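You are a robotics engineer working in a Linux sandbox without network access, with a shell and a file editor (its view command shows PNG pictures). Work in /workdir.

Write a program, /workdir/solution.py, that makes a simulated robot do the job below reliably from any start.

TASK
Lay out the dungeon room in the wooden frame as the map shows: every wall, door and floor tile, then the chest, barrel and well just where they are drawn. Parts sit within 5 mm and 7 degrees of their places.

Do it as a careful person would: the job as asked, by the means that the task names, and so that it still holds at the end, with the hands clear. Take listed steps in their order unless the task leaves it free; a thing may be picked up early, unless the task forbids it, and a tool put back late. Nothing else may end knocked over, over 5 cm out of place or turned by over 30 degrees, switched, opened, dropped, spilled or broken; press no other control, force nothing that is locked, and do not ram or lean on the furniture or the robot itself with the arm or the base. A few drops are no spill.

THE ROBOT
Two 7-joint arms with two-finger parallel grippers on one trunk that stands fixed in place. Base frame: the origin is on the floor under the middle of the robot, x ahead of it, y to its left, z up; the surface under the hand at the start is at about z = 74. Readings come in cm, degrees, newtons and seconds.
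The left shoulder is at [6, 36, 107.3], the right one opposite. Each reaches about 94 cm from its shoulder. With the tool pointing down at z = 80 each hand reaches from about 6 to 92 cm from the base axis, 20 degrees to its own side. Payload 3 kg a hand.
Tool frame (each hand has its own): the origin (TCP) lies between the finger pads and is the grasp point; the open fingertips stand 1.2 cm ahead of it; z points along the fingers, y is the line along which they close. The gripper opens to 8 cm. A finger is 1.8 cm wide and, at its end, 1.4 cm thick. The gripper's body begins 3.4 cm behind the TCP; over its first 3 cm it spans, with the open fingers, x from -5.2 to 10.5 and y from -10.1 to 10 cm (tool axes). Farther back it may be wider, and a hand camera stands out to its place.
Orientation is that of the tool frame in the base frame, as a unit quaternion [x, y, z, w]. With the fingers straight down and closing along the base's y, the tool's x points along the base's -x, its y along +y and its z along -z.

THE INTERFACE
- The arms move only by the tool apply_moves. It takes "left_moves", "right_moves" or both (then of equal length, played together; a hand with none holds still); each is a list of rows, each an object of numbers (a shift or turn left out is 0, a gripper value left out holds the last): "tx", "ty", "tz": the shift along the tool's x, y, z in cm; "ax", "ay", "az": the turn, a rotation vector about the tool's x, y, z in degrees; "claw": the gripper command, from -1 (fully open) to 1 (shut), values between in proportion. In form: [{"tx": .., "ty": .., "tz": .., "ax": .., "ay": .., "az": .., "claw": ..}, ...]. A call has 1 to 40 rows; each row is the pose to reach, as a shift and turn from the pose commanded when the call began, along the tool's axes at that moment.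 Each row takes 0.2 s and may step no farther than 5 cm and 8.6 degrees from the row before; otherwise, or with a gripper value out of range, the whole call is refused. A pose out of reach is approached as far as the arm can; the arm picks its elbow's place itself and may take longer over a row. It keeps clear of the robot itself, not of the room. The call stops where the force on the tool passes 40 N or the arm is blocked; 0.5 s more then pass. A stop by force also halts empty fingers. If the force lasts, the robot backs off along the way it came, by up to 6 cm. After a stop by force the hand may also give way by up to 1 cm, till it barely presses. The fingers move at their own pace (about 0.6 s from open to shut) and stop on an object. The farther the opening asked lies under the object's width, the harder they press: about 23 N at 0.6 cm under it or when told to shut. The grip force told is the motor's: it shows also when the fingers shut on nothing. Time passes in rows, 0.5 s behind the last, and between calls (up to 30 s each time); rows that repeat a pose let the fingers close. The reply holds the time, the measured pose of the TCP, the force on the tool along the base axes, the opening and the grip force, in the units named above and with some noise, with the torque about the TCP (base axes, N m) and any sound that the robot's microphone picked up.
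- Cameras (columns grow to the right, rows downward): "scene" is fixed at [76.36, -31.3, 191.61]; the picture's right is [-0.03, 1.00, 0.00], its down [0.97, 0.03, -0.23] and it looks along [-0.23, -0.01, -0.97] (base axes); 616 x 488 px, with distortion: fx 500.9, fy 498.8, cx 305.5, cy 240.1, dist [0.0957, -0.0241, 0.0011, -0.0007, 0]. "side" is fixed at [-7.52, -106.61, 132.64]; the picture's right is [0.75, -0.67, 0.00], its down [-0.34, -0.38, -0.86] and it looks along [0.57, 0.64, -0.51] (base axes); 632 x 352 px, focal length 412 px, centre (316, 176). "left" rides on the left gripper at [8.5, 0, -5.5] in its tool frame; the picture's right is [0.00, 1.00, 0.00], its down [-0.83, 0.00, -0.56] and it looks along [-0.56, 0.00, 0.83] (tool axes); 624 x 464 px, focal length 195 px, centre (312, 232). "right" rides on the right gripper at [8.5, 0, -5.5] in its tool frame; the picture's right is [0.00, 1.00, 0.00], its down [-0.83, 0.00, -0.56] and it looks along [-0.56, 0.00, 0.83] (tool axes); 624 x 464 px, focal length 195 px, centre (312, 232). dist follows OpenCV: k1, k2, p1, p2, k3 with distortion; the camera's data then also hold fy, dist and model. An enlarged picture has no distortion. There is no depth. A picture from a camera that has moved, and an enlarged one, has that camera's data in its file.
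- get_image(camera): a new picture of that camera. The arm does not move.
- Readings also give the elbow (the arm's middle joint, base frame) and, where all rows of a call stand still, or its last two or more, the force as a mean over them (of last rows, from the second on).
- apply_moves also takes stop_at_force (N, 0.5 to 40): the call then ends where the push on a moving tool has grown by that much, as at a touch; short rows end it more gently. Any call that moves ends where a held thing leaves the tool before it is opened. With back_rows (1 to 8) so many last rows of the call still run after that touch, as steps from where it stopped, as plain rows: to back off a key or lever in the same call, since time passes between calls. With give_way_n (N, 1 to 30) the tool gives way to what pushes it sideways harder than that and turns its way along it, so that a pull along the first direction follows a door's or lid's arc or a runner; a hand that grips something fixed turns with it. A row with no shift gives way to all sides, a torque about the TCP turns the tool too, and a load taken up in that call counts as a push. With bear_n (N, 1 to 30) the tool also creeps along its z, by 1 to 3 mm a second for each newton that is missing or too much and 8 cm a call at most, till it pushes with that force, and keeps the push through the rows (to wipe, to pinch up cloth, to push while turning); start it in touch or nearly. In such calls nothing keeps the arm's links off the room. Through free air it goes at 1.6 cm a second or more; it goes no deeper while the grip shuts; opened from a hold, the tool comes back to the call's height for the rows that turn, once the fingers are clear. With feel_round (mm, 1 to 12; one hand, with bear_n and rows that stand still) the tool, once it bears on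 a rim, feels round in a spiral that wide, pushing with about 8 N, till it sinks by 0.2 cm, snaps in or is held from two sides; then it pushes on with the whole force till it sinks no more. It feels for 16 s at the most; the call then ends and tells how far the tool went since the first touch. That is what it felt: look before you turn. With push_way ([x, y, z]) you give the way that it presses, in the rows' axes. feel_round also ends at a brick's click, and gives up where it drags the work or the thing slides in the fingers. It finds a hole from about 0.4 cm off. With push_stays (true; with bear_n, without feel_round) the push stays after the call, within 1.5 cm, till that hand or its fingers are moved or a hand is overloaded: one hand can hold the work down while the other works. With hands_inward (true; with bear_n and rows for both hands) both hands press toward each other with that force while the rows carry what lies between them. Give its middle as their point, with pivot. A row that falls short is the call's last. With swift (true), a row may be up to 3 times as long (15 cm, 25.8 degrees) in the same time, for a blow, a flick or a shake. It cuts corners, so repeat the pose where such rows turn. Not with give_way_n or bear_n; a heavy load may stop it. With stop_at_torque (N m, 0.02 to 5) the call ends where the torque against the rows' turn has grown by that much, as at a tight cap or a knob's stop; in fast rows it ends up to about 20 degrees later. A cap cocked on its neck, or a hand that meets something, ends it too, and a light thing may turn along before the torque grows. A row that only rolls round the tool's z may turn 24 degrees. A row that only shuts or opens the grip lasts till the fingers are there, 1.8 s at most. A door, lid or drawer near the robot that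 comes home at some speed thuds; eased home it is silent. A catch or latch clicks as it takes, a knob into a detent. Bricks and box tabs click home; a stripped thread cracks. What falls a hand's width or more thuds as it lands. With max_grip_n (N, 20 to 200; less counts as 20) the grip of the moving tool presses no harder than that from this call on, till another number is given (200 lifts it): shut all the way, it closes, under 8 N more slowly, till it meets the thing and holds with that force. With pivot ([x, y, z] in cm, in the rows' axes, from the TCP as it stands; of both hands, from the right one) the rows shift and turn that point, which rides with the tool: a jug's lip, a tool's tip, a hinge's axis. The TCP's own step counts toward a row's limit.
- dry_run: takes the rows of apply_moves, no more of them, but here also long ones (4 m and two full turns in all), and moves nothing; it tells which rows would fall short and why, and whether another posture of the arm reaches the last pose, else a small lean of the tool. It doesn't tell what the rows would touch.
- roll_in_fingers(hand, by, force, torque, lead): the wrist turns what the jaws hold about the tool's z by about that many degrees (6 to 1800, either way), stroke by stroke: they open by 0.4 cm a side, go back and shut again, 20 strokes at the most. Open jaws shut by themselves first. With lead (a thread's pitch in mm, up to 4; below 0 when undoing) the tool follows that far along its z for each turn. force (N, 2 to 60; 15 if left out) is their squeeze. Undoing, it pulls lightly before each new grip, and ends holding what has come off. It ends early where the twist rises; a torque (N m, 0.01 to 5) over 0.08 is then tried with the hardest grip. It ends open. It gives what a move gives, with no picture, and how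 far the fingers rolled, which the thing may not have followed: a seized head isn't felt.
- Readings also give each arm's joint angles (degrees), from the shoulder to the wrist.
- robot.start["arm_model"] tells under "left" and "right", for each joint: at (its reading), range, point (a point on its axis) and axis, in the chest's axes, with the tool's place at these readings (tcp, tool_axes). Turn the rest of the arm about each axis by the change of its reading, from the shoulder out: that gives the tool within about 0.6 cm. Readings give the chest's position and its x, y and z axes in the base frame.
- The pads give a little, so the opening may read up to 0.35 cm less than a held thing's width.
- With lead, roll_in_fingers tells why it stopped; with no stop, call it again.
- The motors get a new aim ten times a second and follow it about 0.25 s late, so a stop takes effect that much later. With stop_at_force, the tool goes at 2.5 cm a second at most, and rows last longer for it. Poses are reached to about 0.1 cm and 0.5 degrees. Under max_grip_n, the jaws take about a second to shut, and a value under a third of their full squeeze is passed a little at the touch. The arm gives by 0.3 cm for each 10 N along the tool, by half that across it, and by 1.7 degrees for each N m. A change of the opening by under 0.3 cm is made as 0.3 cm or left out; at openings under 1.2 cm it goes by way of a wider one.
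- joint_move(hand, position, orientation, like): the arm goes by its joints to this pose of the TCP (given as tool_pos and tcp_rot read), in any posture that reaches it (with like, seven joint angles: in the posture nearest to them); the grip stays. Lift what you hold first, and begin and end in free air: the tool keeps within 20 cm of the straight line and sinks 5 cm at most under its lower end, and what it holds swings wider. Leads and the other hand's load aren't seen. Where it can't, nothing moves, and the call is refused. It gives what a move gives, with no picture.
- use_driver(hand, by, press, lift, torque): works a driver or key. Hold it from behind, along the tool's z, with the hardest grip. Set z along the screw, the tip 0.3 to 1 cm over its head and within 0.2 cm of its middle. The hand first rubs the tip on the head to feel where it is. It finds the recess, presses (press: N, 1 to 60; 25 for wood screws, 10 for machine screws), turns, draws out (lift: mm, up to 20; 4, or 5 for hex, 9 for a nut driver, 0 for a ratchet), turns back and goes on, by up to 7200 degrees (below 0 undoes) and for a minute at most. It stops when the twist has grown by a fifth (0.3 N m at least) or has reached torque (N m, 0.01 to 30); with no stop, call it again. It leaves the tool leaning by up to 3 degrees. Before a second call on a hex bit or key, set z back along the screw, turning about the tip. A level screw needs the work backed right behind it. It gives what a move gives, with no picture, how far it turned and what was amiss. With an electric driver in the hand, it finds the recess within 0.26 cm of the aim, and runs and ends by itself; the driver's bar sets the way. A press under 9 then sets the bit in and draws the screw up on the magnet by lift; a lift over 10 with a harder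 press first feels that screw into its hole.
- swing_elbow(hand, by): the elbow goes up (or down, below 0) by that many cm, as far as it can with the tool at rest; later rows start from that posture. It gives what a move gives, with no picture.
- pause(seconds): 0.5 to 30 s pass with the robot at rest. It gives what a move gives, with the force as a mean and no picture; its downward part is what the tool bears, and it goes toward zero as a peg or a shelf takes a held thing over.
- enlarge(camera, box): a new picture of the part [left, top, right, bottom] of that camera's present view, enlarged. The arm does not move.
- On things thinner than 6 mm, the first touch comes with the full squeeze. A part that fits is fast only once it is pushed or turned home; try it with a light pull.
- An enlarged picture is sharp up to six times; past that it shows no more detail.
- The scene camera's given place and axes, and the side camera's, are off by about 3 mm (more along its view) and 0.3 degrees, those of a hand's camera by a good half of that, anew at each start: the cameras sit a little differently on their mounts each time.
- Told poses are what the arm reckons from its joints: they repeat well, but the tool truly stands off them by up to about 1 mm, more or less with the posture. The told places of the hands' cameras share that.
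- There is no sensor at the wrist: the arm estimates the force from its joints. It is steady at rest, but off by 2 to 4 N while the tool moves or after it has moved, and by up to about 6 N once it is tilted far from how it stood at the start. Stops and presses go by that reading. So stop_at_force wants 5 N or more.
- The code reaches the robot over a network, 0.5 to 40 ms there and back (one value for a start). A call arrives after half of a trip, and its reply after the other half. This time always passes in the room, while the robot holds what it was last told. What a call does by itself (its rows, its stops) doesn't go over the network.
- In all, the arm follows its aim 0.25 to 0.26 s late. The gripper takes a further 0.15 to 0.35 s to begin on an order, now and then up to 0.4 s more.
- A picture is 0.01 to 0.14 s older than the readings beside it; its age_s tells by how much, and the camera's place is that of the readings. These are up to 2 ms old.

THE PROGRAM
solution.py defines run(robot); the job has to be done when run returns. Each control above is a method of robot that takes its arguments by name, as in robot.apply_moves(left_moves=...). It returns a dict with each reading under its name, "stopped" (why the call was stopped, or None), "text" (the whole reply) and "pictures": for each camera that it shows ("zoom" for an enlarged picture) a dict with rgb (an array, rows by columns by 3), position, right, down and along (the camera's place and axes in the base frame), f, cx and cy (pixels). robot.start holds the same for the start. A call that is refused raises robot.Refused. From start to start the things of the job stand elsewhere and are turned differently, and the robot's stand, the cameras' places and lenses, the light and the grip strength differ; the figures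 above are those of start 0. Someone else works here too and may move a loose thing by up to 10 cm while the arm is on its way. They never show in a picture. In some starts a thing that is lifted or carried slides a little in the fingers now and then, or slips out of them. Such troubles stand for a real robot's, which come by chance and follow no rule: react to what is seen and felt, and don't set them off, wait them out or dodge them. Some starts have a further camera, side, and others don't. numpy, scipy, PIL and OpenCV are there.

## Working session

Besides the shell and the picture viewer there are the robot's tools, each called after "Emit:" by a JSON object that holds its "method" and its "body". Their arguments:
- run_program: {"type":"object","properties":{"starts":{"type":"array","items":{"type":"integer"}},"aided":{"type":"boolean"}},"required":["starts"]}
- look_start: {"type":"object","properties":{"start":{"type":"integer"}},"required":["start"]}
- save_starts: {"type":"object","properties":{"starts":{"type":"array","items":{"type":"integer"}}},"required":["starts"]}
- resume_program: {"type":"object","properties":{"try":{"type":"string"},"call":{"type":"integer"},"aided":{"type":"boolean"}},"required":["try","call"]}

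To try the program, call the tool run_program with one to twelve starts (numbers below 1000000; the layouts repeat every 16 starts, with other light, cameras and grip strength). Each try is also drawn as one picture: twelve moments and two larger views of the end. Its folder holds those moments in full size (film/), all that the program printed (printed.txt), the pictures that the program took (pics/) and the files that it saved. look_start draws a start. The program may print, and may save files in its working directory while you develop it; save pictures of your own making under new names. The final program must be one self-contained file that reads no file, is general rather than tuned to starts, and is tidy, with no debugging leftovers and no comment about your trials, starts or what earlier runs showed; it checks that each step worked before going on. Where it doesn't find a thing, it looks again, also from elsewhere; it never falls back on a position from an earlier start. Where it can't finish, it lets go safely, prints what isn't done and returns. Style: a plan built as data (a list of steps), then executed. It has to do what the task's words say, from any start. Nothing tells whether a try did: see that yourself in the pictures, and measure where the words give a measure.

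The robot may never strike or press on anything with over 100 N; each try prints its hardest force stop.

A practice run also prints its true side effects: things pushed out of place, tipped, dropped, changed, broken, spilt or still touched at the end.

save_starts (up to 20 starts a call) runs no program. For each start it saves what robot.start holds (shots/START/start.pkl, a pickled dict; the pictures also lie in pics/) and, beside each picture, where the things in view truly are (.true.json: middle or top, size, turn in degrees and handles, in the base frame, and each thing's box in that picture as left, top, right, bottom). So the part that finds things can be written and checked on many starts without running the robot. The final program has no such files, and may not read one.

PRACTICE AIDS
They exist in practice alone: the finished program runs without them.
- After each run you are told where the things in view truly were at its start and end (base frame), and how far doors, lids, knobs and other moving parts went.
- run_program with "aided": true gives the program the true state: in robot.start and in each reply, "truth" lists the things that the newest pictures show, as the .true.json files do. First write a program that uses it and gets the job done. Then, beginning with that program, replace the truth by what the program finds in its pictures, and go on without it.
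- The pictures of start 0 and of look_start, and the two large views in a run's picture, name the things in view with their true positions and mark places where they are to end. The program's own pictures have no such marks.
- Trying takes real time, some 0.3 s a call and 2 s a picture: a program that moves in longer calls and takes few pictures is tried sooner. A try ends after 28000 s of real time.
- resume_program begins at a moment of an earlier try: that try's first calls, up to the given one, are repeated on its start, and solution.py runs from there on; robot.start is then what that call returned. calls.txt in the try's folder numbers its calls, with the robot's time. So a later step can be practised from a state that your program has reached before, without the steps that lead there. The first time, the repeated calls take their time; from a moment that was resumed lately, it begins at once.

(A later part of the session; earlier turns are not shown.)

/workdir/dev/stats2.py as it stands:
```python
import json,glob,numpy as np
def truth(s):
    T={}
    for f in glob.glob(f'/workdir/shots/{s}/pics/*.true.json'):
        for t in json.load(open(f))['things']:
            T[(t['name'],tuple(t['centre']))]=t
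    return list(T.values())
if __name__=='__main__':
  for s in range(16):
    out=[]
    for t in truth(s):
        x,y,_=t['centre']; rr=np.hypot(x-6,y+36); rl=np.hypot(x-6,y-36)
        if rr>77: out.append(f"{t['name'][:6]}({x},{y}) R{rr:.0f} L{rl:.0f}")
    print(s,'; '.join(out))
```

Emit:
{"method": "run_program", "body": {"starts": [80,81,82,83,84,85,86,87,88,89]}}

```text
start 80: the program ran to its end; ended at 766 s after 433 calls; force stops 0; side effects: none; picture: runs/028_start80/film.png
truly, at the start (base frame, cm): flagstone tile middle [62.7, -14.5, 74.4], turned 11.0 degrees; iron grate tile middle [40.9, -48.1, 74.4], turned 131.0 degrees; flagstone tile middle [51.7, -17.5, 74.4], turned -11.0 degrees; flagstone tile middle [76.3, -63.0, 74.4], turned 100.0 degrees; straight wall tile middle [63.5, -5.9, 76.9], turned -167.0 degrees; double door corner tile middle [50.8, -55.4, 76.9], turned 133.0 degrees; blind corner tile middle [38.4, -10.9, 76.9], turned -160.0 degrees; straight wall tile middle [41.7, -37.6, 76.9], turned -90.0 degrees; straight wall tile middle [47.6, 9.8, 76.9], turned -176.0 degrees; door wall tile middle [52.0, -70.4, 76.9], turned 39.0 degrees; straight wall tile middle [41.1, -25.0, 76.9], turned -88.0 degrees; straight wall tile middle [34.4, -73.1, 76.9], turned -121.0 degrees; straight wall tile middle [59.0, 11.0, 76.9], turned 130.0 degrees; blind corner tile middle [66.3, -54.9, 76.9], turned 29.0 degrees; door wall tile middle [76.6, 1.7, 76.9], turned 119.0 degrees; blind corner tile middle [30.6, -44.7, 76.9], turned -159.0 degrees
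truly, at the end (base frame, cm): flagstone tile middle [58.7, -39.6, 75.3], turned 0.0 degrees; iron grate tile middle [63.8, -39.6, 75.3], turned 90.0 degrees; flagstone tile middle [63.9, -34.5, 75.3], turned 0.0 degrees; flagstone tile middle [58.7, -34.5, 75.3], turned 91.0 degrees; straight wall tile middle [58.6, -44.7, 77.8], turned -180.0 degrees; double door corner tile middle [68.8, -29.4, 77.8], turned -90.0 degrees; blind corner tile middle [53.6, -44.6, 77.8], turned 90.0 degrees; straight wall tile middle [68.8, -39.6, 77.8], turned -90.0 degrees; straight wall tile middle [58.6, -29.3, 77.8], turned 0.0 degrees; door wall tile middle [63.7, -44.7, 77.8], turned -180.0 degrees; straight wall tile middle [69.0, -34.5, 77.8], turned -90.0 degrees; straight wall tile middle [53.6, -39.5, 77.8], turned 90.0 degrees; straight wall tile middle [63.7, -29.4, 77.8], turned 1.0 degrees; blind corner tile middle [68.8, -44.7, 77.8], turned -180.0 degrees; door wall tile middle [53.5, -34.4, 77.8], turned 90.0 degrees; blind corner tile middle [53.5, -29.3, 77.8], turned 0.0 degrees
the door at (2.5, -7.6): something by the door has moved
The room is laid out.

start 81: the program ran to its end; ended at 1021 s after 599 calls; force stops 0; side effects: none; picture: runs/028_start81/film.png
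truly, at the start (base frame, cm): flagstone tile middle [46.6, -6.3, 74.4], turned -153.0 degrees; iron grate tile middle [61.6, -61.0, 74.4], turned -155.0 degrees; flagstone tile middle [65.4, -2.5, 74.4], turned -115.0 degrees; flagstone tile middle [51.3, -55.4, 74.4], turned 145.0 degrees; straight wall tile middle [40.8, -27.4, 76.9], turned 59.0 degrees; double door corner tile middle [52.6, -81.2, 76.9], turned -170.0 degrees; blind corner tile middle [57.7, -16.1, 76.9], turned 86.0 degrees; straight wall tile middle [65.6, -77.9, 76.9], turned 146.0 degrees; straight wall tile middle [41.4, -16.5, 76.9], turned 167.0 degrees; door wall tile middle [41.4, -70.4, 76.9], turned -157.0 degrees; straight wall tile middle [70.4, -18.6, 76.9], turned -163.0 degrees; straight wall tile middle [45.1, -38.3, 76.9], turned 83.0 degrees; straight wall tile middle [77.2, 3.4, 76.9], turned -66.0 degrees; blind corner tile middle [74.8, -83.3, 76.9], turned -36.0 degrees; door wall tile middle [37.2, -5.5, 76.9], turned 143.0 degrees; blind corner tile middle [76.6, -70.2, 76.9], turned -118.0 degrees
truly, at the end (base frame, cm): flagstone tile middle [63.7, -39.4, 75.3], turned -179.0 degrees; iron grate tile middle [68.8, -39.5, 75.3], turned -179.0 degrees; flagstone tile middle [63.7, -34.4, 75.3], turned -89.0 degrees; flagstone tile middle [68.8, -34.5, 75.3], turned -179.0 degrees; straight wall tile middle [68.7, -29.4, 77.8], turned 0.0 degrees; double door corner tile middle [73.8, -29.4, 77.8], turned -90.0 degrees; blind corner tile middle [73.9, -44.7, 77.8], turned -180.0 degrees; straight wall tile middle [63.6, -44.6, 77.8], turned -179.0 degrees; straight wall tile middle [63.7, -29.3, 77.8], turned 0.0 degrees; door wall tile middle [68.7, -44.7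, 77.8], turned -180.0 degrees; straight wall tile middle [73.9, -39.6, 77.8], turned -90.0 degrees; straight wall tile middle [73.9, -34.5, 77.8], turned -90.0 degrees; straight wall tile middle [58.5, -39.6, 77.8], turned 91.0 degrees; blind corner tile middle [58.6, -29.4, 77.8], turned 0.0 degrees; door wall tile middle [58.6, -34.5, 77.8], turned 90.0 degrees; blind corner tile middle [58.5, -44.7, 77.8], turned 90.0 degrees
the grate at (2.5, -2.5): the grate was not between the fingers
the door at (2.5, -7.6): the door slipped out of the fingers
the corner at (7.6, -7.6): the corner has shifted too far in the fingers
the door corner at (7.6, 7.6): the door corner slipped out of the fingers
the corner at (-7.6, 7.6): the corner slipped out of the fingers
the corner at (-7.6, 7.6): the corner slipped out of the fingers
the chest at (2.6, 2.6): the chest slipped out of the fingers
The room is laid out.

start 82: the program ran to its end; ended at 1345 s after 692 calls; force stops 0; side effects: none; picture: runs/028_start82/film.png
truly, at the start (base frame, cm): flagstone tile middle [36.4, -18.1, 74.4], turned -144.0 degrees; iron grate tile middle [39.7, -32.6, 74.4], turned -113.0 degrees; flagstone tile middle [55.1, 8.2, 74.4], turned 21.0 degrees; flagstone tile middle [74.5, -79.7, 74.4], turned -24.0 degrees; straight wall tile middle [63.6, 5.8, 76.9], turned -131.0 degrees; double door corner tile middle [54.3, -75.6, 76.9], turned 84.0 degrees; blind corner tile middle [70.3, -19.5, 76.9], turned -2.0 degrees; straight wall tile middle [38.4, -74.9, 76.9], turned -57.0 degrees; straight wall tile middle [47.3, -7.7, 76.9], turned -174.0 degrees; door wall tile middle [51.6, -87.1, 76.9], turned 12.0 degrees; straight wall tile middle [58.9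, -17.0, 76.9], turned 59.0 degrees; straight wall tile middle [66.2, -67.7, 76.9], turned 162.0 degrees; straight wall tile middle [82.4, -0.4, 76.9], turned -25.0 degrees; blind corner tile middle [42.5, -57.0, 76.9], turned 9.0 degrees; door wall tile middle [47.7, 4.6, 76.9], turned 179.0 degrees; blind corner tile middle [56.1, -58.7, 76.9], turned -32.0 degrees
truly, at the end (base frame, cm): flagstone tile middle [63.8, -34.6, 75.3], turned 180.0 degrees; iron grate tile middle [63.8, -39.7, 75.3], turned -90.0 degrees; flagstone tile middle [58.6, -34.5, 75.3], turned 1.0 degrees; flagstone tile middle [58.7, -39.6, 75.3], turned 90.0 degrees; straight wall tile middle [63.8, -29.5, 77.8], turned 0.0 degrees; double door corner tile middle [68.9, -29.5, 77.8], turned -90.0 degrees; blind corner tile middle [53.6, -29.5, 77.8], turned 0.0 degrees; straight wall tile middle [58.7, -29.4, 77.8], turned 0.0 degrees; straight wall tile middle [68.9, -34.7, 77.8], turned -90.0 degrees; door wall tile middle [53.5, -34.6, 77.8], turned 90.0 degrees; straight wall tile middle [68.8, -39.7, 77.8], turned -90.0 degrees; straight wall tile middle [58.7, -44.8, 77.8], turned -180.0 degrees; straight wall tile middle [53.5, -39.6, 77.8], turned 90.0 degrees; blind corner tile middle [53.5, -44.8, 77.8], turned 90.0 degrees; door wall tile middle [63.8, -44.8, 77.8], turned -180.0 degrees; blind corner tile middle [68.9, -44.8, 77.8], turned 180.0 degrees
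the door corner at (7.6, 7.6): the door corner does not go down
the barrel at (-2.6, 2.6): the barrel slipped out of the fingers
picking up what fell: the barrel cannot be taken where it lies
picking up what fell: the barrel cannot be taken where it lies
picking up what fell: the barrel cannot be taken where it lies
picking up what fell: the barrel cannot be taken where it lies
picking up what fell: the barrel cannot be taken where it lies
picking up what fell: the barrel cannot be taken where it lies
picking up what fell: the barrel cannot be taken where it lies
picking up what fell: the barrel cannot be taken where it lies
picking up what fell: the barrel cannot be taken where it lies
picking up what fell: the barrel cannot be taken where it lies
Stopped: picking up what fell failed too often. Not done: picking up what fell; the barrel at (-2.6, 2.6); the well at (-2.6, -2.6); checking the room

start 83: the program ran to its end; ended at 852 s after 502 calls; force stops 0; side effects: none; picture: runs/028_start83/film.png
truly, at the start (base frame, cm): flagstone tile middle [76.7, -5.3, 74.4], turned -90.0 degrees; iron grate tile middle [61.6, -72.0, 74.4], turned -114.0 degrees; flagstone tile middle [39.9, 2.3, 74.4], turned -132.0 degrees; flagstone tile middle [45.3, -37.0, 74.4], turned 26.0 degrees; straight wall tile middle [68.2, 2.5, 76.9], turned -140.0 degrees; double door corner tile middle [84.3, -72.1, 76.9], turned 2.0 degrees; blind corner tile middle [57.9, -9.7, 76.9], turned -95.0 degrees; straight wall tile middle [46.7, -51.5, 76.9], turned -142.0 degrees; straight wall tile middle [53.7, 10.3, 76.9], turned -90.0 degrees; door wall tile middle [62.2, -53.0, 76.9], turned 37.0 degrees; straight wall tile middle [49.7, -6.1, 76.9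], turned -90.0 degrees; straight wall tile middle [72.3, -56.8, 76.9], turned 4.0 degrees; straight wall tile middle [43.2, -16.4, 76.9], turned -100.0 degrees; blind corner tile middle [47.1, -73.9, 76.9], turned -59.0 degrees; door wall tile middle [73.7, -16.1, 76.9], turned 36.0 degrees; blind corner tile middle [53.1, -62.0, 76.9], turned -50.0 degrees
truly, at the end (base frame, cm): flagstone tile middle [58.7, -34.7, 75.3], turned -180.0 degrees; iron grate tile middle [63.8, -34.7, 75.3], turned -90.0 degrees; flagstone tile middle [58.7, -29.5, 75.3], turned -91.0 degrees; flagstone tile middle [63.8, -29.6, 75.3], turned 0.0 degrees; straight wall tile middle [58.7, -24.4, 77.8], turned 0.0 degrees; double door corner tile middle [68.9, -24.4, 77.8], turned -90.0 degrees; blind corner tile middle [53.7, -39.7, 77.8], turned 90.0 degrees; straight wall tile middle [68.9, -34.5, 77.8], turned -90.0 degrees; straight wall tile middle [53.6, -34.6, 77.8], turned 90.0 degrees; door wall tile middle [63.9, -39.8, 77.8], turned 180.0 degrees; straight wall tile middle [58.8, -39.7, 77.8], turned 180.0 degrees; straight wall tile middle [63.8, -24.5, 77.8], turned 0.0 degrees; straight wall tile middle [68.9, -29.5, 77.8], turned -90.0 degrees; blind corner tile middle [53.6, -24.5, 77.8], turned 0.0 degrees; door wall tile middle [53.5, -29.6, 77.8], turned 90.0 degrees; blind corner tile middle [68.9, -39.6, 77.8], turned 180.0 degrees
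the wall at (7.6, -2.5): the wall is not where it was seen
the corner at (-7.6, -7.6): the corner slipped out of the fingers
picking up what fell: the door corner was not between the fingers
The room is laid out.

start 84: the program ran to its end; ended at 924 s after 525 calls; force stops 0; side effects: none; picture: runs/028_start84/film.png
truly, at the start (base frame, cm): flagstone tile middle [40.0, -41.5, 74.4], turned 19.0 degrees; iron grate tile middle [49.2, -60.0, 74.4], turned 164.0 degrees; flagstone tile middle [68.4, -14.6, 74.4], turned -152.0 degrees; flagstone tile middle [34.9, -65.0, 74.4], turned -41.0 degrees; straight wall tile middle [42.5, -25.9, 76.9], turned -39.0 degrees; double door corner tile middle [61.8, -53.9, 76.9], turned -13.0 degrees; blind corner tile middle [71.1, 7.5, 76.9], turned 167.0 degrees; straight wall tile middle [70.8, -61.4, 76.9], turned 176.0 degrees; straight wall tile middle [78.8, -6.3, 76.9], turned -3.0 degrees; door wall tile middle [59.3, -84.2, 76.9], turned -101.0 degrees; straight wall tile middle [37.8, -11.0, 76.9], turned -48.0 degrees; straight wall tile middle [80.8, -74.2, 76.9], turned 59.0 degrees; straight wall tile middle [60.3, -5.7, 76.9], turned 22.0 degrees; blind corner tile middle [41.0, -50.5, 76.9], turned -61.0 degrees; door wall tile middle [52.3, 8.7, 76.9], turned -63.0 degrees; blind corner tile middle [68.5, -70.2, 76.9], turned 43.0 degrees
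truly, at the end (base frame, cm): flagstone tile middle [58.7, -34.4, 75.3], turned 89.0 degrees; iron grate tile middle [63.9, -39.6, 75.3], turned -180.0 degrees; flagstone tile middle [63.8, -34.5, 75.3], turned 180.0 degrees; flagstone tile middle [58.8, -39.6, 75.3], turned 0.0 degrees; straight wall tile middle [68.9, -34.5, 77.8], turned -89.0 degrees; double door corner tile middle [68.9, -29.4, 77.8], turned -90.0 degrees; blind corner tile middle [53.6, -29.4, 77.8], turned 0.0 degrees; straight wall tile middle [68.9, -39.6, 77.8], turned -90.0 degrees; straight wall tile middle [58.7, -29.3, 77.8], turned 0.0 degrees; door wall tile middle [63.7, -44.7, 77.8], turned -180.0 degrees; straight wall tile middle [58.6, -44.7, 77.8], turned -180.0 degrees; straight wall tile middle [53.6, -39.6, 77.8], turned 90.0 degrees; straight wall tile middle [63.8, -29.4, 77.8], turned 0.0 degrees; blind corner tile middle [53.5, -44.7, 77.8], turned 90.0 degrees; door wall tile middle [53.5, -34.5, 77.8], turned 90.0 degrees; blind corner tile middle [68.8, -44.7, 77.8], turned -180.0 degrees
the flagstone at (2.5, 2.5): the flagstone slipped out of the fingers
the flagstone at (-2.5, 2.5): the flagstone was not between the fingers
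the door corner at (7.6, 7.6): the door corner slipped out of the fingers
The room is laid out.

start 85: the program ran to its end; ended at 909 s after 488 calls; force stops 0; side effects: none; picture: runs/028_start85/film.png
truly, at the start (base frame, cm): flagstone tile middle [48.4, -31.0, 74.4], turned -3.0 degrees; iron grate tile middle [57.1, -57.0, 74.4], turned -20.0 degrees; flagstone tile middle [77.0, -17.1, 74.4], turned -151.0 degrees; flagstone tile middle [70.1, -54.7, 74.4], turned 64.0 degrees; straight wall tile middle [46.0, -41.0, 76.9], turned -49.0 degrees; double door corner tile middle [81.6, -72.6, 76.9], turned 12.0 degrees; blind corner tile middle [65.1, -18.6, 76.9], turned 46.0 degrees; straight wall tile middle [66.9, -77.0, 76.9], turned -171.0 degrees; straight wall tile middle [39.6, -9.7, 76.9], turned 177.0 degrees; door wall tile middle [45.0, -52.9, 76.9], turned -180.0 degrees; straight wall tile middle [69.6, 4.4, 76.9], turned -172.0 degrees; straight wall tile middle [68.8, -68.5, 76.9], turned -37.0 degrees; straight wall tile middle [61.4, 10.0, 76.9], turned -87.0 degrees; blind corner tile middle [79.2, -58.1, 76.9], turned -14.0 degrees; door wall tile middle [85.7, -0.1, 76.9], turned 146.0 degrees; blind corner tile middle [57.0, -80.9, 76.9], turned -137.0 degrees
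truly, at the end (base frame, cm): flagstone tile middle [63.7, -39.6, 75.3], turned 90.0 degrees; iron grate tile middle [68.8, -39.7, 75.3], turned -90.0 degrees; flagstone tile middle [68.8, -34.4, 75.3], turned -179.0 degrees; flagstone tile middle [63.7, -34.5, 75.3], turned 91.0 degrees; straight wall tile middle [73.9, -39.6, 77.8], turned -90.0 degrees; double door corner tile middle [73.9, -29.4, 77.8], turned -90.0 degrees; blind corner tile middle [58.6, -44.7, 77.8], turned 89.0 degrees; straight wall tile middle [63.7, -44.8, 77.8], turned 179.0 degrees; straight wall tile middle [63.7, -29.3, 77.8], turned 0.0 degrees; door wall tile middle [68.8, -44.8, 77.8], turned 179.0 degrees; straight wall tile middle [68.8, -29.2, 77.8], turned 0.0 degrees; straight wall tile middle [73.9, -34.6, 77.8], turned -90.0 degrees; straight wall tile middle [58.6, -39.5, 77.8], turned 90.0 degrees; blind corner tile middle [73.9, -44.8, 77.8], turned 180.0 degrees; door wall tile middle [58.6, -34.4, 77.8], turned 90.0 degrees; blind corner tile middle [58.6, -29.3, 77.8], turned 0.0 degrees
the door at (-7.6, 2.5): the door slipped out of the fingers
The room is laid out.

start 86: the program ran to its end; ended at 882 s after 501 calls; force stops 0; side effects: none; picture: runs/028_start86/film.png
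truly, at the start (base frame, cm): flagstone tile middle [40.0, -21.1, 74.4], turned -1.0 degrees; iron grate tile middle [39.7, -65.1, 74.4], turned 92.0 degrees; flagstone tile middle [71.9, -15.3, 74.4], turned -105.0 degrees; flagstone tile middle [49.2, -62.2, 74.4], turned -52.0 degrees; straight wall tile middle [39.3, -33.3, 76.9], turned 145.0 degrees; double door corner tile middle [66.5, -71.8, 76.9], turned 18.0 degrees; blind corner tile middle [62.1, -15.7, 76.9], turned -48.0 degrees; straight wall tile middle [62.5, -60.3, 76.9], turned 92.0 degrees; straight wall tile middle [90.4, -6.3, 76.9], turned 122.0 degrees; door wall tile middle [29.3, -58.2, 76.9], turned -49.0 degrees; straight wall tile middle [60.4, -5.1, 76.9], turned -84.0 degrees; straight wall tile middle [71.7, -57.6, 76.9], turned -139.0 degrees; straight wall tile middle [51.8, -10.3, 76.9], turned -57.0 degrees; blind corner tile middle [83.7, -74.1, 76.9], turned 112.0 degrees; door wall tile middle [70.1, -1.9, 76.9], turned -15.0 degrees; blind corner tile middle [50.3, -82.1, 76.9], turned 63.0 degrees
truly, at the end (base frame, cm): flagstone tile middle [63.8, -34.6, 75.3], turned 0.0 degrees; iron grate tile middle [63.8, -39.7, 75.3], turned 90.0 degrees; flagstone tile middle [58.7, -39.6, 75.3], turned -90.0 degrees; flagstone tile middle [58.8, -34.5, 75.3], turned -90.0 degrees; straight wall tile middle [58.6, -29.4, 77.8], turned 0.0 degrees; double door corner tile middle [68.8, -29.5, 77.8], turned -91.0 degrees; blind corner tile middle [68.9, -44.7, 77.8], turned 180.0 degrees; straight wall tile middle [58.7, -44.8, 77.8], turned 180.0 degrees; straight wall tile middle [53.6, -39.6, 77.8], turned 90.0 degrees; door wall tile middle [53.6, -34.5, 77.8], turned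 90.0 degrees; straight wall tile middle [68.9, -34.5, 77.8], turned -90.0 degrees; straight wall tile middle [68.9, -39.6, 77.8], turned -90.0 degrees; straight wall tile middle [63.7, -29.5, 77.8], turned 0.0 degrees; blind corner tile middle [53.5, -29.4, 77.8], turned 0.0 degrees; door wall tile middle [63.8, -44.8, 77.8], turned 180.0 degrees; blind corner tile middle [53.6, -44.7, 77.8], turned 90.0 degrees
picking up what fell: the wall cannot be taken where it lies
the barrel at (-2.6, 2.6): the barrel was not between the fingers
The room is laid out.

start 87: the program ran to its end; ended at 787 s after 422 calls; force stops 0; side effects: none; picture: runs/028_start87/film.png
truly, at the start (base frame, cm): flagstone tile middle [38.5, -24.5, 74.4], turned 80.0 degrees; iron grate tile middle [43.9, -41.3, 74.4], turned 178.0 degrees; flagstone tile middle [52.5, -4.0, 74.4], turned 154.0 degrees; flagstone tile middle [32.5, -66.8, 74.4], turned 27.0 degrees; straight wall tile middle [59.4, -17.6, 76.9], turned 144.0 degrees; double door corner tile middle [38.8, -32.7, 76.9], turned 3.0 degrees; blind corner tile middle [62.5, -4.2, 76.9], turned 22.0 degrees; straight wall tile middle [52.3, -73.2, 76.9], turned 151.0 degrees; straight wall tile middle [70.5, -15.0, 76.9], turned -4.0 degrees; door wall tile middle [71.4, -54.5, 76.9], turned -114.0 degrees; straight wall tile middle [83.8, -8.0, 76.9], turned 151.0 degrees; straight wall tile middle [43.8, -59.8, 76.9], turned -152.0 degrees; straight wall tile middle [49.1, 6.8, 76.9], turned 17.0 degrees; blind corner tile middle [66.9, -65.3, 76.9], turned -135.0 degrees; door wall tile middle [74.8, 5.3, 76.9], turned -89.0 degrees; blind corner tile middle [57.3, -61.8, 76.9], turned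 -58.0 degrees
truly, at the end (base frame, cm): flagstone tile middle [58.8, -39.6, 75.3], turned 180.0 degrees; iron grate tile middle [63.8, -39.6, 75.3], turned 180.0 degrees; flagstone tile middle [63.8, -34.5, 75.3], turned -180.0 degrees; flagstone tile middle [58.7, -34.5, 75.3], turned 0.0 degrees; straight wall tile middle [68.9, -34.5, 77.8], turned -90.0 degrees; double door corner tile middle [68.9, -29.4, 77.8], turned -90.0 degrees; blind corner tile middle [53.7, -29.4, 77.8], turned 0.0 degrees; straight wall tile middle [58.8, -29.3, 77.8], turned 0.0 degrees; straight wall tile middle [68.9, -39.6, 77.8], turned -90.0 degrees; door wall tile middle [63.7, -44.7, 77.8], turned -179.0 degrees; straight wall tile middle [53.6, -39.5, 77.8], turned 90.0 degrees; straight wall tile middle [58.6, -44.7, 77.8], turned -179.0 degrees; straight wall tile middle [63.8, -29.4, 77.8], turned 0.0 degrees; blind corner tile middle [68.8, -44.7, 77.8], turned -179.0 degrees; door wall tile middle [53.6, -34.5, 77.8], turned 90.0 degrees; blind corner tile middle [53.5, -44.6, 77.8], turned 90.0 degrees
The room is laid out.

start 88: the program ran to its end; ended at 734 s after 407 calls; force stops 0; side effects: none; picture: runs/028_start88/film.png
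truly, at the start (base frame, cm): flagstone tile middle [56.0, 2.7, 74.4], turned 61.0 degrees; iron grate tile middle [47.7, -77.5, 74.4], turned -27.0 degrees; flagstone tile middle [43.5, 4.8, 74.4], turned 62.0 degrees; flagstone tile middle [43.5, -63.2, 74.4], turned -113.0 degrees; straight wall tile middle [61.7, -16.6, 76.9], turned 113.0 degrees; double door corner tile middle [56.5, -54.0, 76.9], turned 92.0 degrees; blind corner tile middle [63.0, 12.1, 76.9], turned -148.0 degrees; straight wall tile middle [68.5, -72.9, 76.9], turned -178.0 degrees; straight wall tile middle [37.1, -30.7, 76.9], turned -85.0 degrees; door wall tile middle [64.4, -87.3, 76.9], turned -90.0 degrees; straight wall tile middle [42.2, -16.1, 76.9], turned 176.0 degrees; straight wall tile middle [68.7, -53.3, 76.9], turned 163.0 degrees; straight wall tile middle [75.3, -5.9, 76.9], turned -166.0 degrees; blind corner tile middle [88.5, -66.0, 76.9], turned -166.0 degrees; door wall tile middle [52.6, -5.4, 76.9], turned 82.0 degrees; blind corner tile middle [58.8, -67.7, 76.9], turned 69.0 degrees
truly, at the end (base frame, cm): flagstone tile middle [58.7, -34.5, 75.3], turned 0.0 degrees; iron grate tile middle [63.9, -39.6, 75.3], turned 0.0 degrees; flagstone tile middle [58.8, -39.6, 75.3], turned 0.0 degrees; flagstone tile middle [63.8, -34.5, 75.3], turned -90.0 degrees; straight wall tile middle [68.9, -34.5, 77.8], turned -90.0 degrees; double door corner tile middle [68.9, -29.4, 77.8], turned -90.0 degrees; blind corner tile middle [53.7, -44.6, 77.8], turned 90.0 degrees; straight wall tile middle [58.8, -44.7, 77.8], turned 180.0 degrees; straight wall tile middle [58.8, -29.4, 77.8], turned 0.0 degrees; door wall tile middle [53.6, -34.4, 77.8], turned 90.0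 degrees; straight wall tile middle [63.8, -29.4, 77.8], turned 0.0 degrees; straight wall tile middle [68.9, -39.6, 77.8], turned -90.0 degrees; straight wall tile middle [53.6, -39.5, 77.8], turned 90.0 degrees; blind corner tile middle [53.7, -29.3, 77.8], turned 0.0 degrees; door wall tile middle [63.9, -44.7, 77.8], turned 180.0 degrees; blind corner tile middle [68.9, -44.7, 77.8], turned 180.0 degrees
The room is laid out.

start 89: the program ran to its end; ended at 1054 s after 593 calls; force stops 0; side effects: none; picture: runs/028_start89/film.png
truly, at the start (base frame, cm): flagstone tile middle [33.8, -13.7, 74.4], turned 143.0 degrees; iron grate tile middle [47.7, -52.1, 74.4], turned -110.0 degrees; flagstone tile middle [70.9, 8.6, 74.4], turned -160.0 degrees; flagstone tile middle [50.0, -68.7, 74.4], turned -87.0 degrees; straight wall tile middle [80.8, 2.1, 76.9], turned 20.0 degrees; double door corner tile middle [38.5, -74.1, 76.9], turned -79.0 degrees; blind corner tile middle [68.8, -13.8, 76.9], turned -92.0 degrees; straight wall tile middle [77.6, -70.3, 76.9], turned -153.0 degrees; straight wall tile middle [51.8, -17.8, 76.9], turned -72.0 degrees; door wall tile middle [32.8, -50.4, 76.9], turned 112.0 degrees; straight wall tile middle [44.9, -27.2, 76.9], turned 85.0 degrees; straight wall tile middle [59.0, -56.0, 76.9], turned -139.0 degrees; straight wall tile middle [50.5, 5.3, 76.9], turned -162.0 degrees; blind corner tile middle [67.7, -56.2, 76.9], turned 8.0 degrees; door wall tile middle [29.2, -2.7, 76.9], turned -71.0 degrees; blind corner tile middle [65.8, -82.8, 76.9], turned -101.0 degrees
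truly, at the end (base frame, cm): flagstone tile middle [58.7, -34.5, 75.3], turned -180.0 degrees; iron grate tile middle [63.8, -39.7, 75.3], turned -90.0 degrees; flagstone tile middle [58.7, -39.7, 75.3], turned -180.0 degrees; flagstone tile middle [63.8, -34.5, 75.3], turned -89.0 degrees; straight wall tile middle [53.6, -39.6, 77.8], turned 90.0 degrees; double door corner tile middle [68.8, -29.4, 77.8], turned -90.0 degrees; blind corner tile middle [53.6, -44.6, 77.8], turned 90.0 degrees; straight wall tile middle [58.6, -29.3, 77.8], turned 0.0 degrees; straight wall tile middle [69.0, -34.5, 77.8], turned -90.0 degrees; door wall tile middle [53.6, -34.5, 77.8], turned 89.0 degrees; straight wall tile middle [58.7, -44.8, 77.8], turned -180.0 degrees; straight wall tile middle [68.8, -39.5, 77.8], turned -90.0 degrees; straight wall tile middle [63.7, -29.4, 77.8], turned 0.0 degrees; blind corner tile middle [68.8, -44.6, 77.8], turned -180.0 degrees; door wall tile middle [63.8, -44.8, 77.8], turned -180.0 degrees; blind corner tile middle [53.5, -29.4, 77.8], turned 0.0 degrees
the corner at (7.6, -7.6): the corner slipped out of the fingers
the door corner at (7.6, 7.6): the door corner has shifted too far in the fingers
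recovering: the door corner is not where it was seen
picking up what fell: the hand fell short
recovering: the door corner is not where it was seen
the corner at (-7.6, 7.6): there is no free way for the hand
The room is laid out.
```

```bash
cd /workdir && grep -n "barrel" runs/028_start82/log.txt | cut -c1-240 | head -40; grep -n -A40 "STEP.*the barrel" runs/028_start82/log.txt | cut -c1-240 | head -70; cat dev/sheet.py
```

```text
2:[82 p22] recognise 60s 19 corner(42.6,-57.0,10) corner(56.1,-58.6,-32) wall(47.2,-7.7,-174) wall(82.3,-0.3,-25) door(47.6,4.4,180) door corner(54.3,-75.5,85) wall(66.3,-67.6,162) wall(38.6,-74.9,-57) wall(58.8,-17.0,59) grate(39.7,-32.6,6
49:[238 p56] STEP #9 keeping the barrel in reach j [-5. 15.  6.] off [ 0.09 -0.    0.04]
217:[722 p157] STEP #30 the barrel at (-2.6, 2.6) j [-4. 27.  6.] off [ 0.   -0.02  0.02]
218:[722 p157]  MOVE barrel (58.0,-51.9,74.0 y5 t0) hand [ -0.  -0. -85.] -> (50.9,-64.0,74.0 y0 t0) [ -0.  -0. -90.] w2.14 c0.0 s0,0 way0.0 ASIDE
223:[756 p159] STEP #31 the barrel at (-2.6, 2.6) j [-14.  23. -17.] off [ 0.07 -0.    0.05]
224:[756 p159]  MOVE barrel (50.9,-64.0,74.0 y1 t0) hand [ 0.  0. 91.] -> (58.6,-34.4,75.8 y0 t0) [ 0.  0. 90.] w2.14 c0.0 s0,0 way0.6 
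229:[774 p161] TROUBLE the barrel slipped out of the fingers [ 57.66 -41.88  82.18]
232:[797 p173]   colour barrel 0.82 (56.8,-44.2,76.9 y74 t90)
233:[797 p173]  REVISE 5s at [ 57.7 -41.9  82.2] [162, 166, 170] ['barrel(57.7,-41.9,80.8 y5 t0)->(56.8,-44.2,76.9 y74 t90)'] lost []
235:[797 p173]   DRAG barrel 178 None
236:[797 p173] TROUBLE the barrel cannot be taken where it lies [ 57.15 -42.9   76.93]
239:[850 p185]   colour barrel 0.89 (57.1,-44.2,76.9 y175 t90)
240:[850 p185]  REVISE 4s at [ 57.1 -42.9  76.9] [174, 178, 182] ['barrel(56.8,-44.2,76.9 y74 t90)->(57.1,-44.2,76.9 y175 t90)'] lost []
242:[850 p185]   DRAG barrel 145 None
243:[850 p185] TROUBLE the barrel cannot be taken where it lies [ 57.27 -42.88  76.93]
246:[904 p197]   colour barrel 0.87 (57.1,-44.2,76.9 y-4 t90)
247:[904 p197]  REVISE 3s at [ 57.3 -42.9  76.9] [186, 190, 194] ['barrel(57.1,-44.2,76.9 y175 t90)->(57.1,-44.2,76.9 y-4 t90)'] lost []
249:[904 p197]   DRAG barrel 137 None
250:[904 p197] TROUBLE the barrel cannot be taken where it lies [ 57.19 -42.88  76.86]
253:[959 p209]   colour barrel 0.88 (57.1,-44.2,76.9 y175 t90)
254:[959 p209]  REVISE 4s at [ 57.2 -42.9  76.9] [198, 202, 206] ['barrel(57.1,-44.2,76.9 y-4 t90)->(57.1,-44.2,76.9 y175 t90)'] lost []
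256:[959 p209]   DRAG barrel 129 None
257:[959 p209] TROUBLE the barrel cannot be taken where it lies [ 57.26 -42.9   76.93]
260:[1013 p221]   colour barrel 0.88 (57.1,-44.2,76.9 y85 t90)
261:[1013 p221]  REVISE 3s at [ 57.3 -42.9  76.9] [210, 214, 218] ['barrel(57.1,-44.2,76.9 y175 t90)->(57.1,-44.2,76.9 y85 t90)'] lost []
263:[1013 p221]   DRAG barrel 109 None
264:[1013 p221] TROUBLE the barrel cannot be taken where it lies [ 57.2  -42.87  76.93]
267:[1066 p233]   colour barrel 0.88 (57.1,-44.3,76.9 y-6 t90)
268:[1066 p233]  REVISE 3s at [ 57.2 -42.9  76.9] [222, 226, 230] ['barrel(57.1,-44.2,76.9 y85 t90)->(57.1,-44.3,76.9 y-6 t90)'] lost []
270:[1066 p233]   DRAG barrel 108 None
271:[1066 p233] TROUBLE the barrel cannot be taken where it lies [ 57.19 -42.9   76.86]
274:[1121 p245]   colour barrel 0.88 (57.1,-44.2,76.9 y-5 t90)
275:[1121 p245]  REVISE 4s at [ 57.2 -42.9  76.9] [234, 238, 242] ['barrel(57.1,-44.3,76.9 y-6 t90)->(57.1,-44.2,76.9 y-5 t90)'] lost []
277:[1121 p245]   DRAG barrel 139 None
278:[1121 p245] TROUBLE the barrel cannot be taken where it lies [ 57.18 -42.86  76.86]
281:[1175 p257]   colour barrel 0.88 (57.1,-44.2,76.9 y84 t90)
282:[1175 p257]  REVISE 4s at [ 57.2 -42.9  76.9] [246, 250, 254] ['barrel(57.1,-44.2,76.9 y-5 t90)->(57.1,-44.2,76.9 y84 t90)'] lost []
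284:[1175 p257]   DRAG barrel 129 None
285:[1175 p257] TROUBLE the barrel cannot be taken where it lies [ 57.17 -42.89  76.93]
288:[1229 p269]   colour barrel 0.88 (57.1,-44.2,76.9 y84 t90)
49:[238 p56] STEP #9 keeping the barrel in reach j [-5. 15.  6.] off [ 0.09 -0.    0.04]
50-[238 p56] STEP #10 keeping the well in reach j [-5. 15.  6.] off [ 0.09 -0.    0.04]
51-[238 p56] STEP #11 the wall at (7.6, -2.5) j [-5. 15.  6.] off [ 0.09 -0.    0.04]
52-[238 p56]  MOVE wall (58.8,-17.0,74.0 y59 t0) hand [ 0. -0. 59.] -> (68.8,-39.5,74.9 y-90 t0) [ -0.  -0. -90.] w1.06 c0.0 s0,0 way0.0 
53-[253 p57]   fit 0.98 moved [ 0.04 -0.02 -0.18]
54-[257 p57]   grip 0 -> 1.07 39.1 [0.5, -0.5, 1.4]
55-[257 p58]   fit 0.99 moved [ 0.02 -0.04  0.38]
56-[263 p59]   skin 0.79 in hand axes [-0.   -0.    0.01  0.    0.24 -0.  ] at [  9.71  -4.52   2.05   4.43  -4.44 -89.73]
57-[269 p60]   skin 0.78 in hand axes [-0.   -0.   -0.   -0.    0.06  0.  ] at [  7.59  -2.5    0.08  -0.01   0.21 -90.26]
58-[269 p60]   seat True [-0.03  0.    0.08 -0.14  0.12 -0.26] [0.4, -0.9, 2.5]
59-[272 p60]   grip 1.86 -> 1.87 0.1 [0.9, 0.2, 1.1]
60-[273 p61]   skin 0.77 in hand axes [-0.02 -0.02 -0.    0.    0.    0.15] at [  7.58  -2.52   0.    -0.    -0.   -90.41]
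61-[273 p61] STEP #12 the wall at (7.6, 2.5) j [ 10.  37. -14.] off [0.09 0.01 0.04]
62-[273 p61]  MOVE wall (47.2,-7.7,74.0 y-174 t0) hand [ 0. -0.  6.] -> (68.8,-34.4,74.9 y-90 t0) [ 0.  0. 90.] w1.06 c0.0 s0,0 way0.0 
63-[278 p62]   fit 0.99 moved [-0.04  0.01  0.41]
64-[282 p62]   grip 0 -> 1.05 39.0 [0.5, 0.7, 0.8]
65-[282 p63]   fit 0.99 moved [ 0.03 -0.    0.01]
66-[287 p64]   skin 0.75 in hand axes [ 0.   -0.    0.02  0.   -0.66  0.  ] at [  9.62   4.46   1.95   4.44  -3.29 -89.89]
67-[293 p65]   skin 0.56 in hand axes [-0.   -0.01 -0.01 -0.   -0.26 -0.  ] at [  7.62   2.68  -0.01   0.2    0.3  -89.94]
68-[293 p65]   seat True [-0.15  0.03 -0.01 -0.06  0.32  0.06] [1.6, 1.0, 1.8]
69-[295 p65]   grip 1.86 -> 1.85 0.1 [0.7, 0.7, 1.2]
70-[296 p66]   skin 0.61 in hand axes [0.04 0.03 0.   0.   0.   0.43] at [  7.59   2.66   0.     0.01  -0.01 -90.37]
71-[296 p66] STEP #13 the door at (2.5, -7.6) j [-17.  38.  20.] off [-0.   -0.04 -0.02]
72-[296 p66]  MOVE door (47.6,4.4,74.0 y180 t0) hand [-0. -0. -0.] -> (63.7,-44.6,74.9 y-180 t0) [ 0. -0.  0.] w1.06 c0.0 s0,0 way0.0 
73-[301 p67]   fit 0.99 moved [-0.05 -0.11 -0.03]
74-[305 p67]   grip 0 -> 1.05 39.3 [-0.2, 0.8, 1.9]
75-[305 p68]   fit 0.99 moved [0.03 0.02 0.54]
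76-[312 p69]   skin 0.88 in hand axes [-0.   -0.   -0.   -0.   -0.26  0.  ] at [  4.38  -9.72   2.05  -0.79   8.32 179.48]
77-[319 p70]   skin 0.90 in hand axes [-0.04 -0.01  0.02 -0.    0.28  0.  ] at [   2.58   -7.54   -0.03   -0.28    0.14 -179.67]
78-[319 p70]   seat True [-0.05 -0.05 -0.03 -0.09 -0.18  0.33] [-0.8, 0.3, 1.3]
79-[322 p70]   grip 1.86 -> 1.85 0.1 [-0.8, 0.4, -0.8]
80-[323 p71]   skin 0.85 in hand axes [ 0.03 -0.05 -0.    0.    0.    0.11] at [   2.55   -7.59   -0.     -0.     -0.   -179.78]
81-[323 p71] STEP #14 the wall at (-2.5, -7.6) j [-14.  28.   4.] off [-0.01 -0.03  0.02]
82-[323 p71]  MOVE wall (66.3,-67.6,74.0 y162 t0) hand [ -0.  -0. -18.] -> (58.7,-44.6,74.9 y-180 t0) [ 0. -0.  0.] w1.06 c0.0 s0,0 way0.0 
83-[326 p72]   fit 0.99 moved [0.03 0.01 0.11]
84-[330 p72]   grip 0 -> 1.05 39.0 [0.2, -0.2, 0.5]
85-[330 p73]   fit 0.99 moved [-0.01  0.04 -0.47]
86-[335 p74]   skin 0.88 in hand axes [-0.   -0.    0.01 -0.   -0.26 -0.  ] at [  -4.57   -9.59    2.06    0.09   -8.12 -179.67]
87-[341 p75]   skin 0.90 in hand axes [-0.   -0.01  0.    0.   -0.09  0.  ] at [ -2.49  -7.59  -0.04  -0.45   0.19 179.74]
88-[341 p75]   seat True [-0.04  0.   -0.04  0.12  0.29 -0.26] [0.3, 0.2, 0.8]
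89-[343 p75]   grip 1.86 -> 1.85 0.1 [0.5, 0.3, 0.3]
--
217:[722 p157] STEP #30 the barrel at (-2.6, 2.6) j [-4. 27.  6.] off [ 0.   -0.02  0.02]
218-[722 p157]  MOVE barrel (58.0,-51.9,74.0 y5 t0) hand [ -0.  -0. -85.] -> (50.9,-64.0,74.0 y0 t0) [ -0.  -0. -90.] w2.14 c0.0 s0,0 way0.0 ASIDE
219-[742 p158]   fit 0.98 moved [-0.03 -0.15 10.37]
220-[748 p158]   grip 0 -> 2.01 39.1 [-0.1, 1.3, 1.4]
221-[754 p158]   grip 2.94 -> 2.99 0.1 [0.5, -0.9, 0.3]
222-[756 p159]   fit 1.00 moved [-0.03  0.02  0.99]
223:[756 p159] STEP #31 the barrel at (-2.6, 2.6) j [-14.  23. -17.] off [ 0.07 -0.    0.05]
224-[756 p159]  MOVE barrel (50.9,-64.0,74.0 y1 t0) hand [ 0.  0. 91.] -> (58.6,-34.4,75.8 y0 t0) [ 0.  0. 90.] w2.14 c0.0 s0,0 way0.6 
225-[764 p160]   fit 1.00 moved [ 0.   -0.03 23.93]
226-[769 p160]   grip 0 -> 1.97 39.2 [-0.2, 1.0, 0.0]
227-[769 p161]   fit 1.00 moved [ 0.05 -0.03 -6.08]
228-[774 p161]   STOP stopped in row 16 (right hand): the held thing left the tool; the commanded pose is now the measured one [ 57.66 -41.84  82.95] [0.2, -0.4, 0.6] 0.0
229-[774 p161] TROUBLE the barrel slipped out of the fingers [ 57.66 -41.88  82.18]
230-[774 p161] STEP #32 recovering j [-29.  21.  21.] off [ 0.05 -0.05  0.01]
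231-[797 p173]   through []
232-[797 p173]   colour barrel 0.82 (56.8,-44.2,76.9 y74 t90)
233-[797 p173]  REVISE 5s at [ 57.7 -41.9  82.2] [162, 166, 170] ['barrel(57.7,-41.9,80.8 y5 t0)->(56.8,-44.2,76.9 y74 t90)'] lost []
234-[797 p173] STEP #33 picking up what fell j [-7. 11.  3.] off [0.06 0.03 0.04]
235-[797 p173]   DRAG barrel 178 None
236-[797 p173] TROUBLE the barrel cannot be taken where it lies [ 57.15 -42.9   76.93]
237-[797 p173] STEP #34 recovering j [-7. 11.  3.] off [0.06 0.03 0.04]
238-[850 p185]   through []
239-[850 p185]   colour barrel 0.89 (57.1,-44.2,76.9 y175 t90)
240-[850 p185]  REVISE 4s at [ 57.1 -42.9  76.9] [174, 178, 182] ['barrel(56.8,-44.2,76.9 y74 t90)->(57.1,-44.2,76.9 y175 t90)'] lost []
241-[850 p185] STEP #35 picking up what fell j [-35.  13.  26.] off [ 0.   -0.05 -0.04]
242-[850 p185]   DRAG barrel 145 None
243-[850 p185] TROUBLE the barrel cannot be taken where it lies [ 57.27 -42.88  76.93]
244-[850 p185] STEP #36 recovering j [-35.  13.  26.] off [ 0.   -0.05 -0.04]
from data import *
d,view=run_log(glob.glob('runs/'+sys.argv[1]+'*')[0])
ims=[drawn(view(int(n)),[],1.2) for n in sys.argv[2:]]
lib.save('dev/o.png',lib.sheet(ims,3,0.8 if len(ims)>6 else 1))
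```

View /workdir/runs/028_start82/film.png

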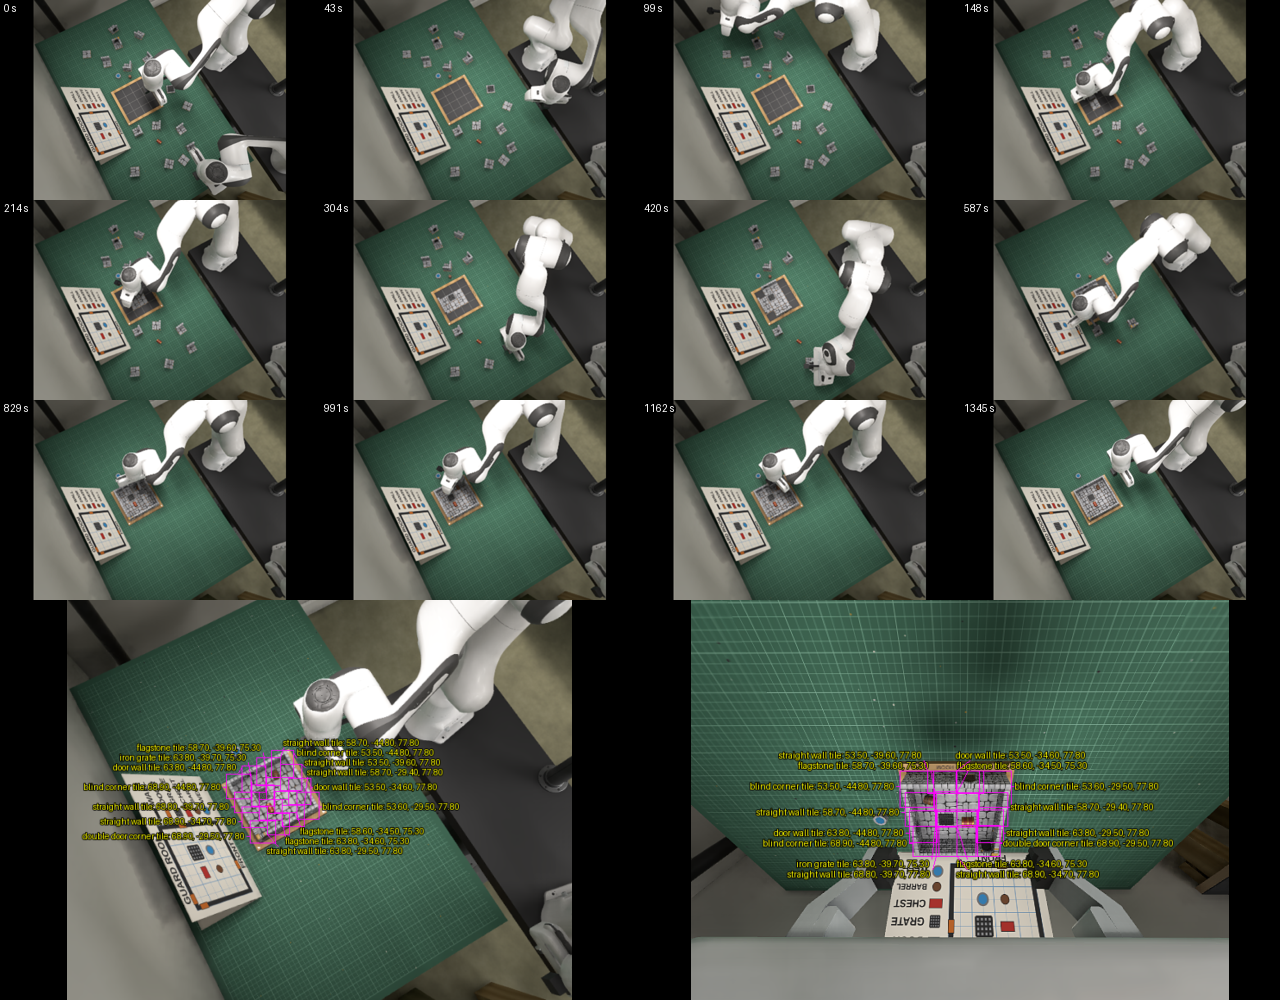

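```bash
cd /workdir && rm -f runs/028_start8[013-9]/pics/*zoom*; cat dev/data.py; ls dev; nproc; free -g | head -2
```

```text
import sys,glob,pickle,types
sys.path.insert(0,'/workdir/dev')
import numpy as np
np.set_printoptions(suppress=True,linewidth=200)
import lib
from stats2 import truth
src=''.join(open(f).read() for f in sorted(glob.glob('/workdir/src/*.py')))
open('/workdir/dev/core.py','w').write(src)
from core import *
def load(path):
    d=pickle.load(open(path+'/log.pkl','rb'))
    eye=types.SimpleNamespace(mount=d['mount'],correction=d['correction'])
    V={}
    for l in d['log']: V.setdefault(l['tag'],[]).append(View(l['pic'],eye,l['opening']))
    return d,V
RUNS={int(p.split('start')[-1]):p for p in sorted(glob.glob('/workdir/runs/00[56]_*'))}
KIND={'flagstone tile':'flagstone','iron grate tile':'grate','straight wall tile':'wall','door wall tile':'door','blind corner tile':'corner','double door corner tile':'door corner'}
def run_log(path):
    d=pickle.load(open(path+'/log.pkl','rb'))
    eye=types.SimpleNamespace(mount=d['mount'],correction=d['correction'])
    pics={l['n']:l for l in d['log'] if l['tag']=='view'}
    def view(n):
        p=dict(pics[n]['pic']); p['rgb']=cv2.imdecode(p['rgb'],1); v=View(p,eye,pics[n]['opening']); v.n=n; return v
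    return d,view
def drawn(v,bodies=(),gain=1.3,cols=((255,255,0),(255,0,255),(0,255,255))):
    im=(v.rgb*gain*(.6+.4*v.clear[...,None])).clip(0,255).astype(np.uint8)
    for k,b in enumerate(bodies): cv2.drawContours(im,cv2.findContours(v.cover(b.solids),1,1)[0],-1,cols[k%len(cols)],1)
    cv2.putText(im,str(getattr(v,'n','')),(4,24),0,.8,(255,255,0),2)
    return im
def B(kind,pose): return Body(FORMS[kind],pose,kind)
a.png
a.txt
b.png
b.txt
cache0.pkl
cache10.pkl
cache12.pkl
cache13.pkl
cache14.pkl
cache2.pkl
cache6.pkl
cache8.pkl
cal0.npy
collect.py
core.py
data.py
ed.py
full1.pkl
full10.pkl
full11.pkl
full15.pkl
full3.pkl
full4.pkl
full5.pkl
full7.pkl
full8.pkl
full9.pkl
head.py
hook.py
hookA.py
hookB.py
lib.py
m0.png
m1.png
m2.png
m3.png
mk.sh
mont.py
o.png
reliefs.pkl
resume.py
sheet.py
small
small.pkl
stats.py
stats2.py
t1.py
t10.py
t11.py
t12.py
t13.py
t14.py
t15.py
t16.py
t17.py
t18.py
t19.py
t2.py
t20.py
t21.py
t22.py
t23.py
t24.py
t25.py
t26.py
t27.py
t28.py
t29.py
t3.py
t30.py
t31.py
t32.py
t33.py
t34.py
t35.py
t36.py
t37.py
t38.py
t39.py
t4.py
t40.py
t41.py
t42.py
t43.py
t44.py
t45.py
t46.py
t47.py
t5.py
t6.py
t7.py
t8.py
t9.py
tile.py
wrap.py
2
               total        used        free      shared  buff/cache   available
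Mem:               3           0           3           0           0           3
```

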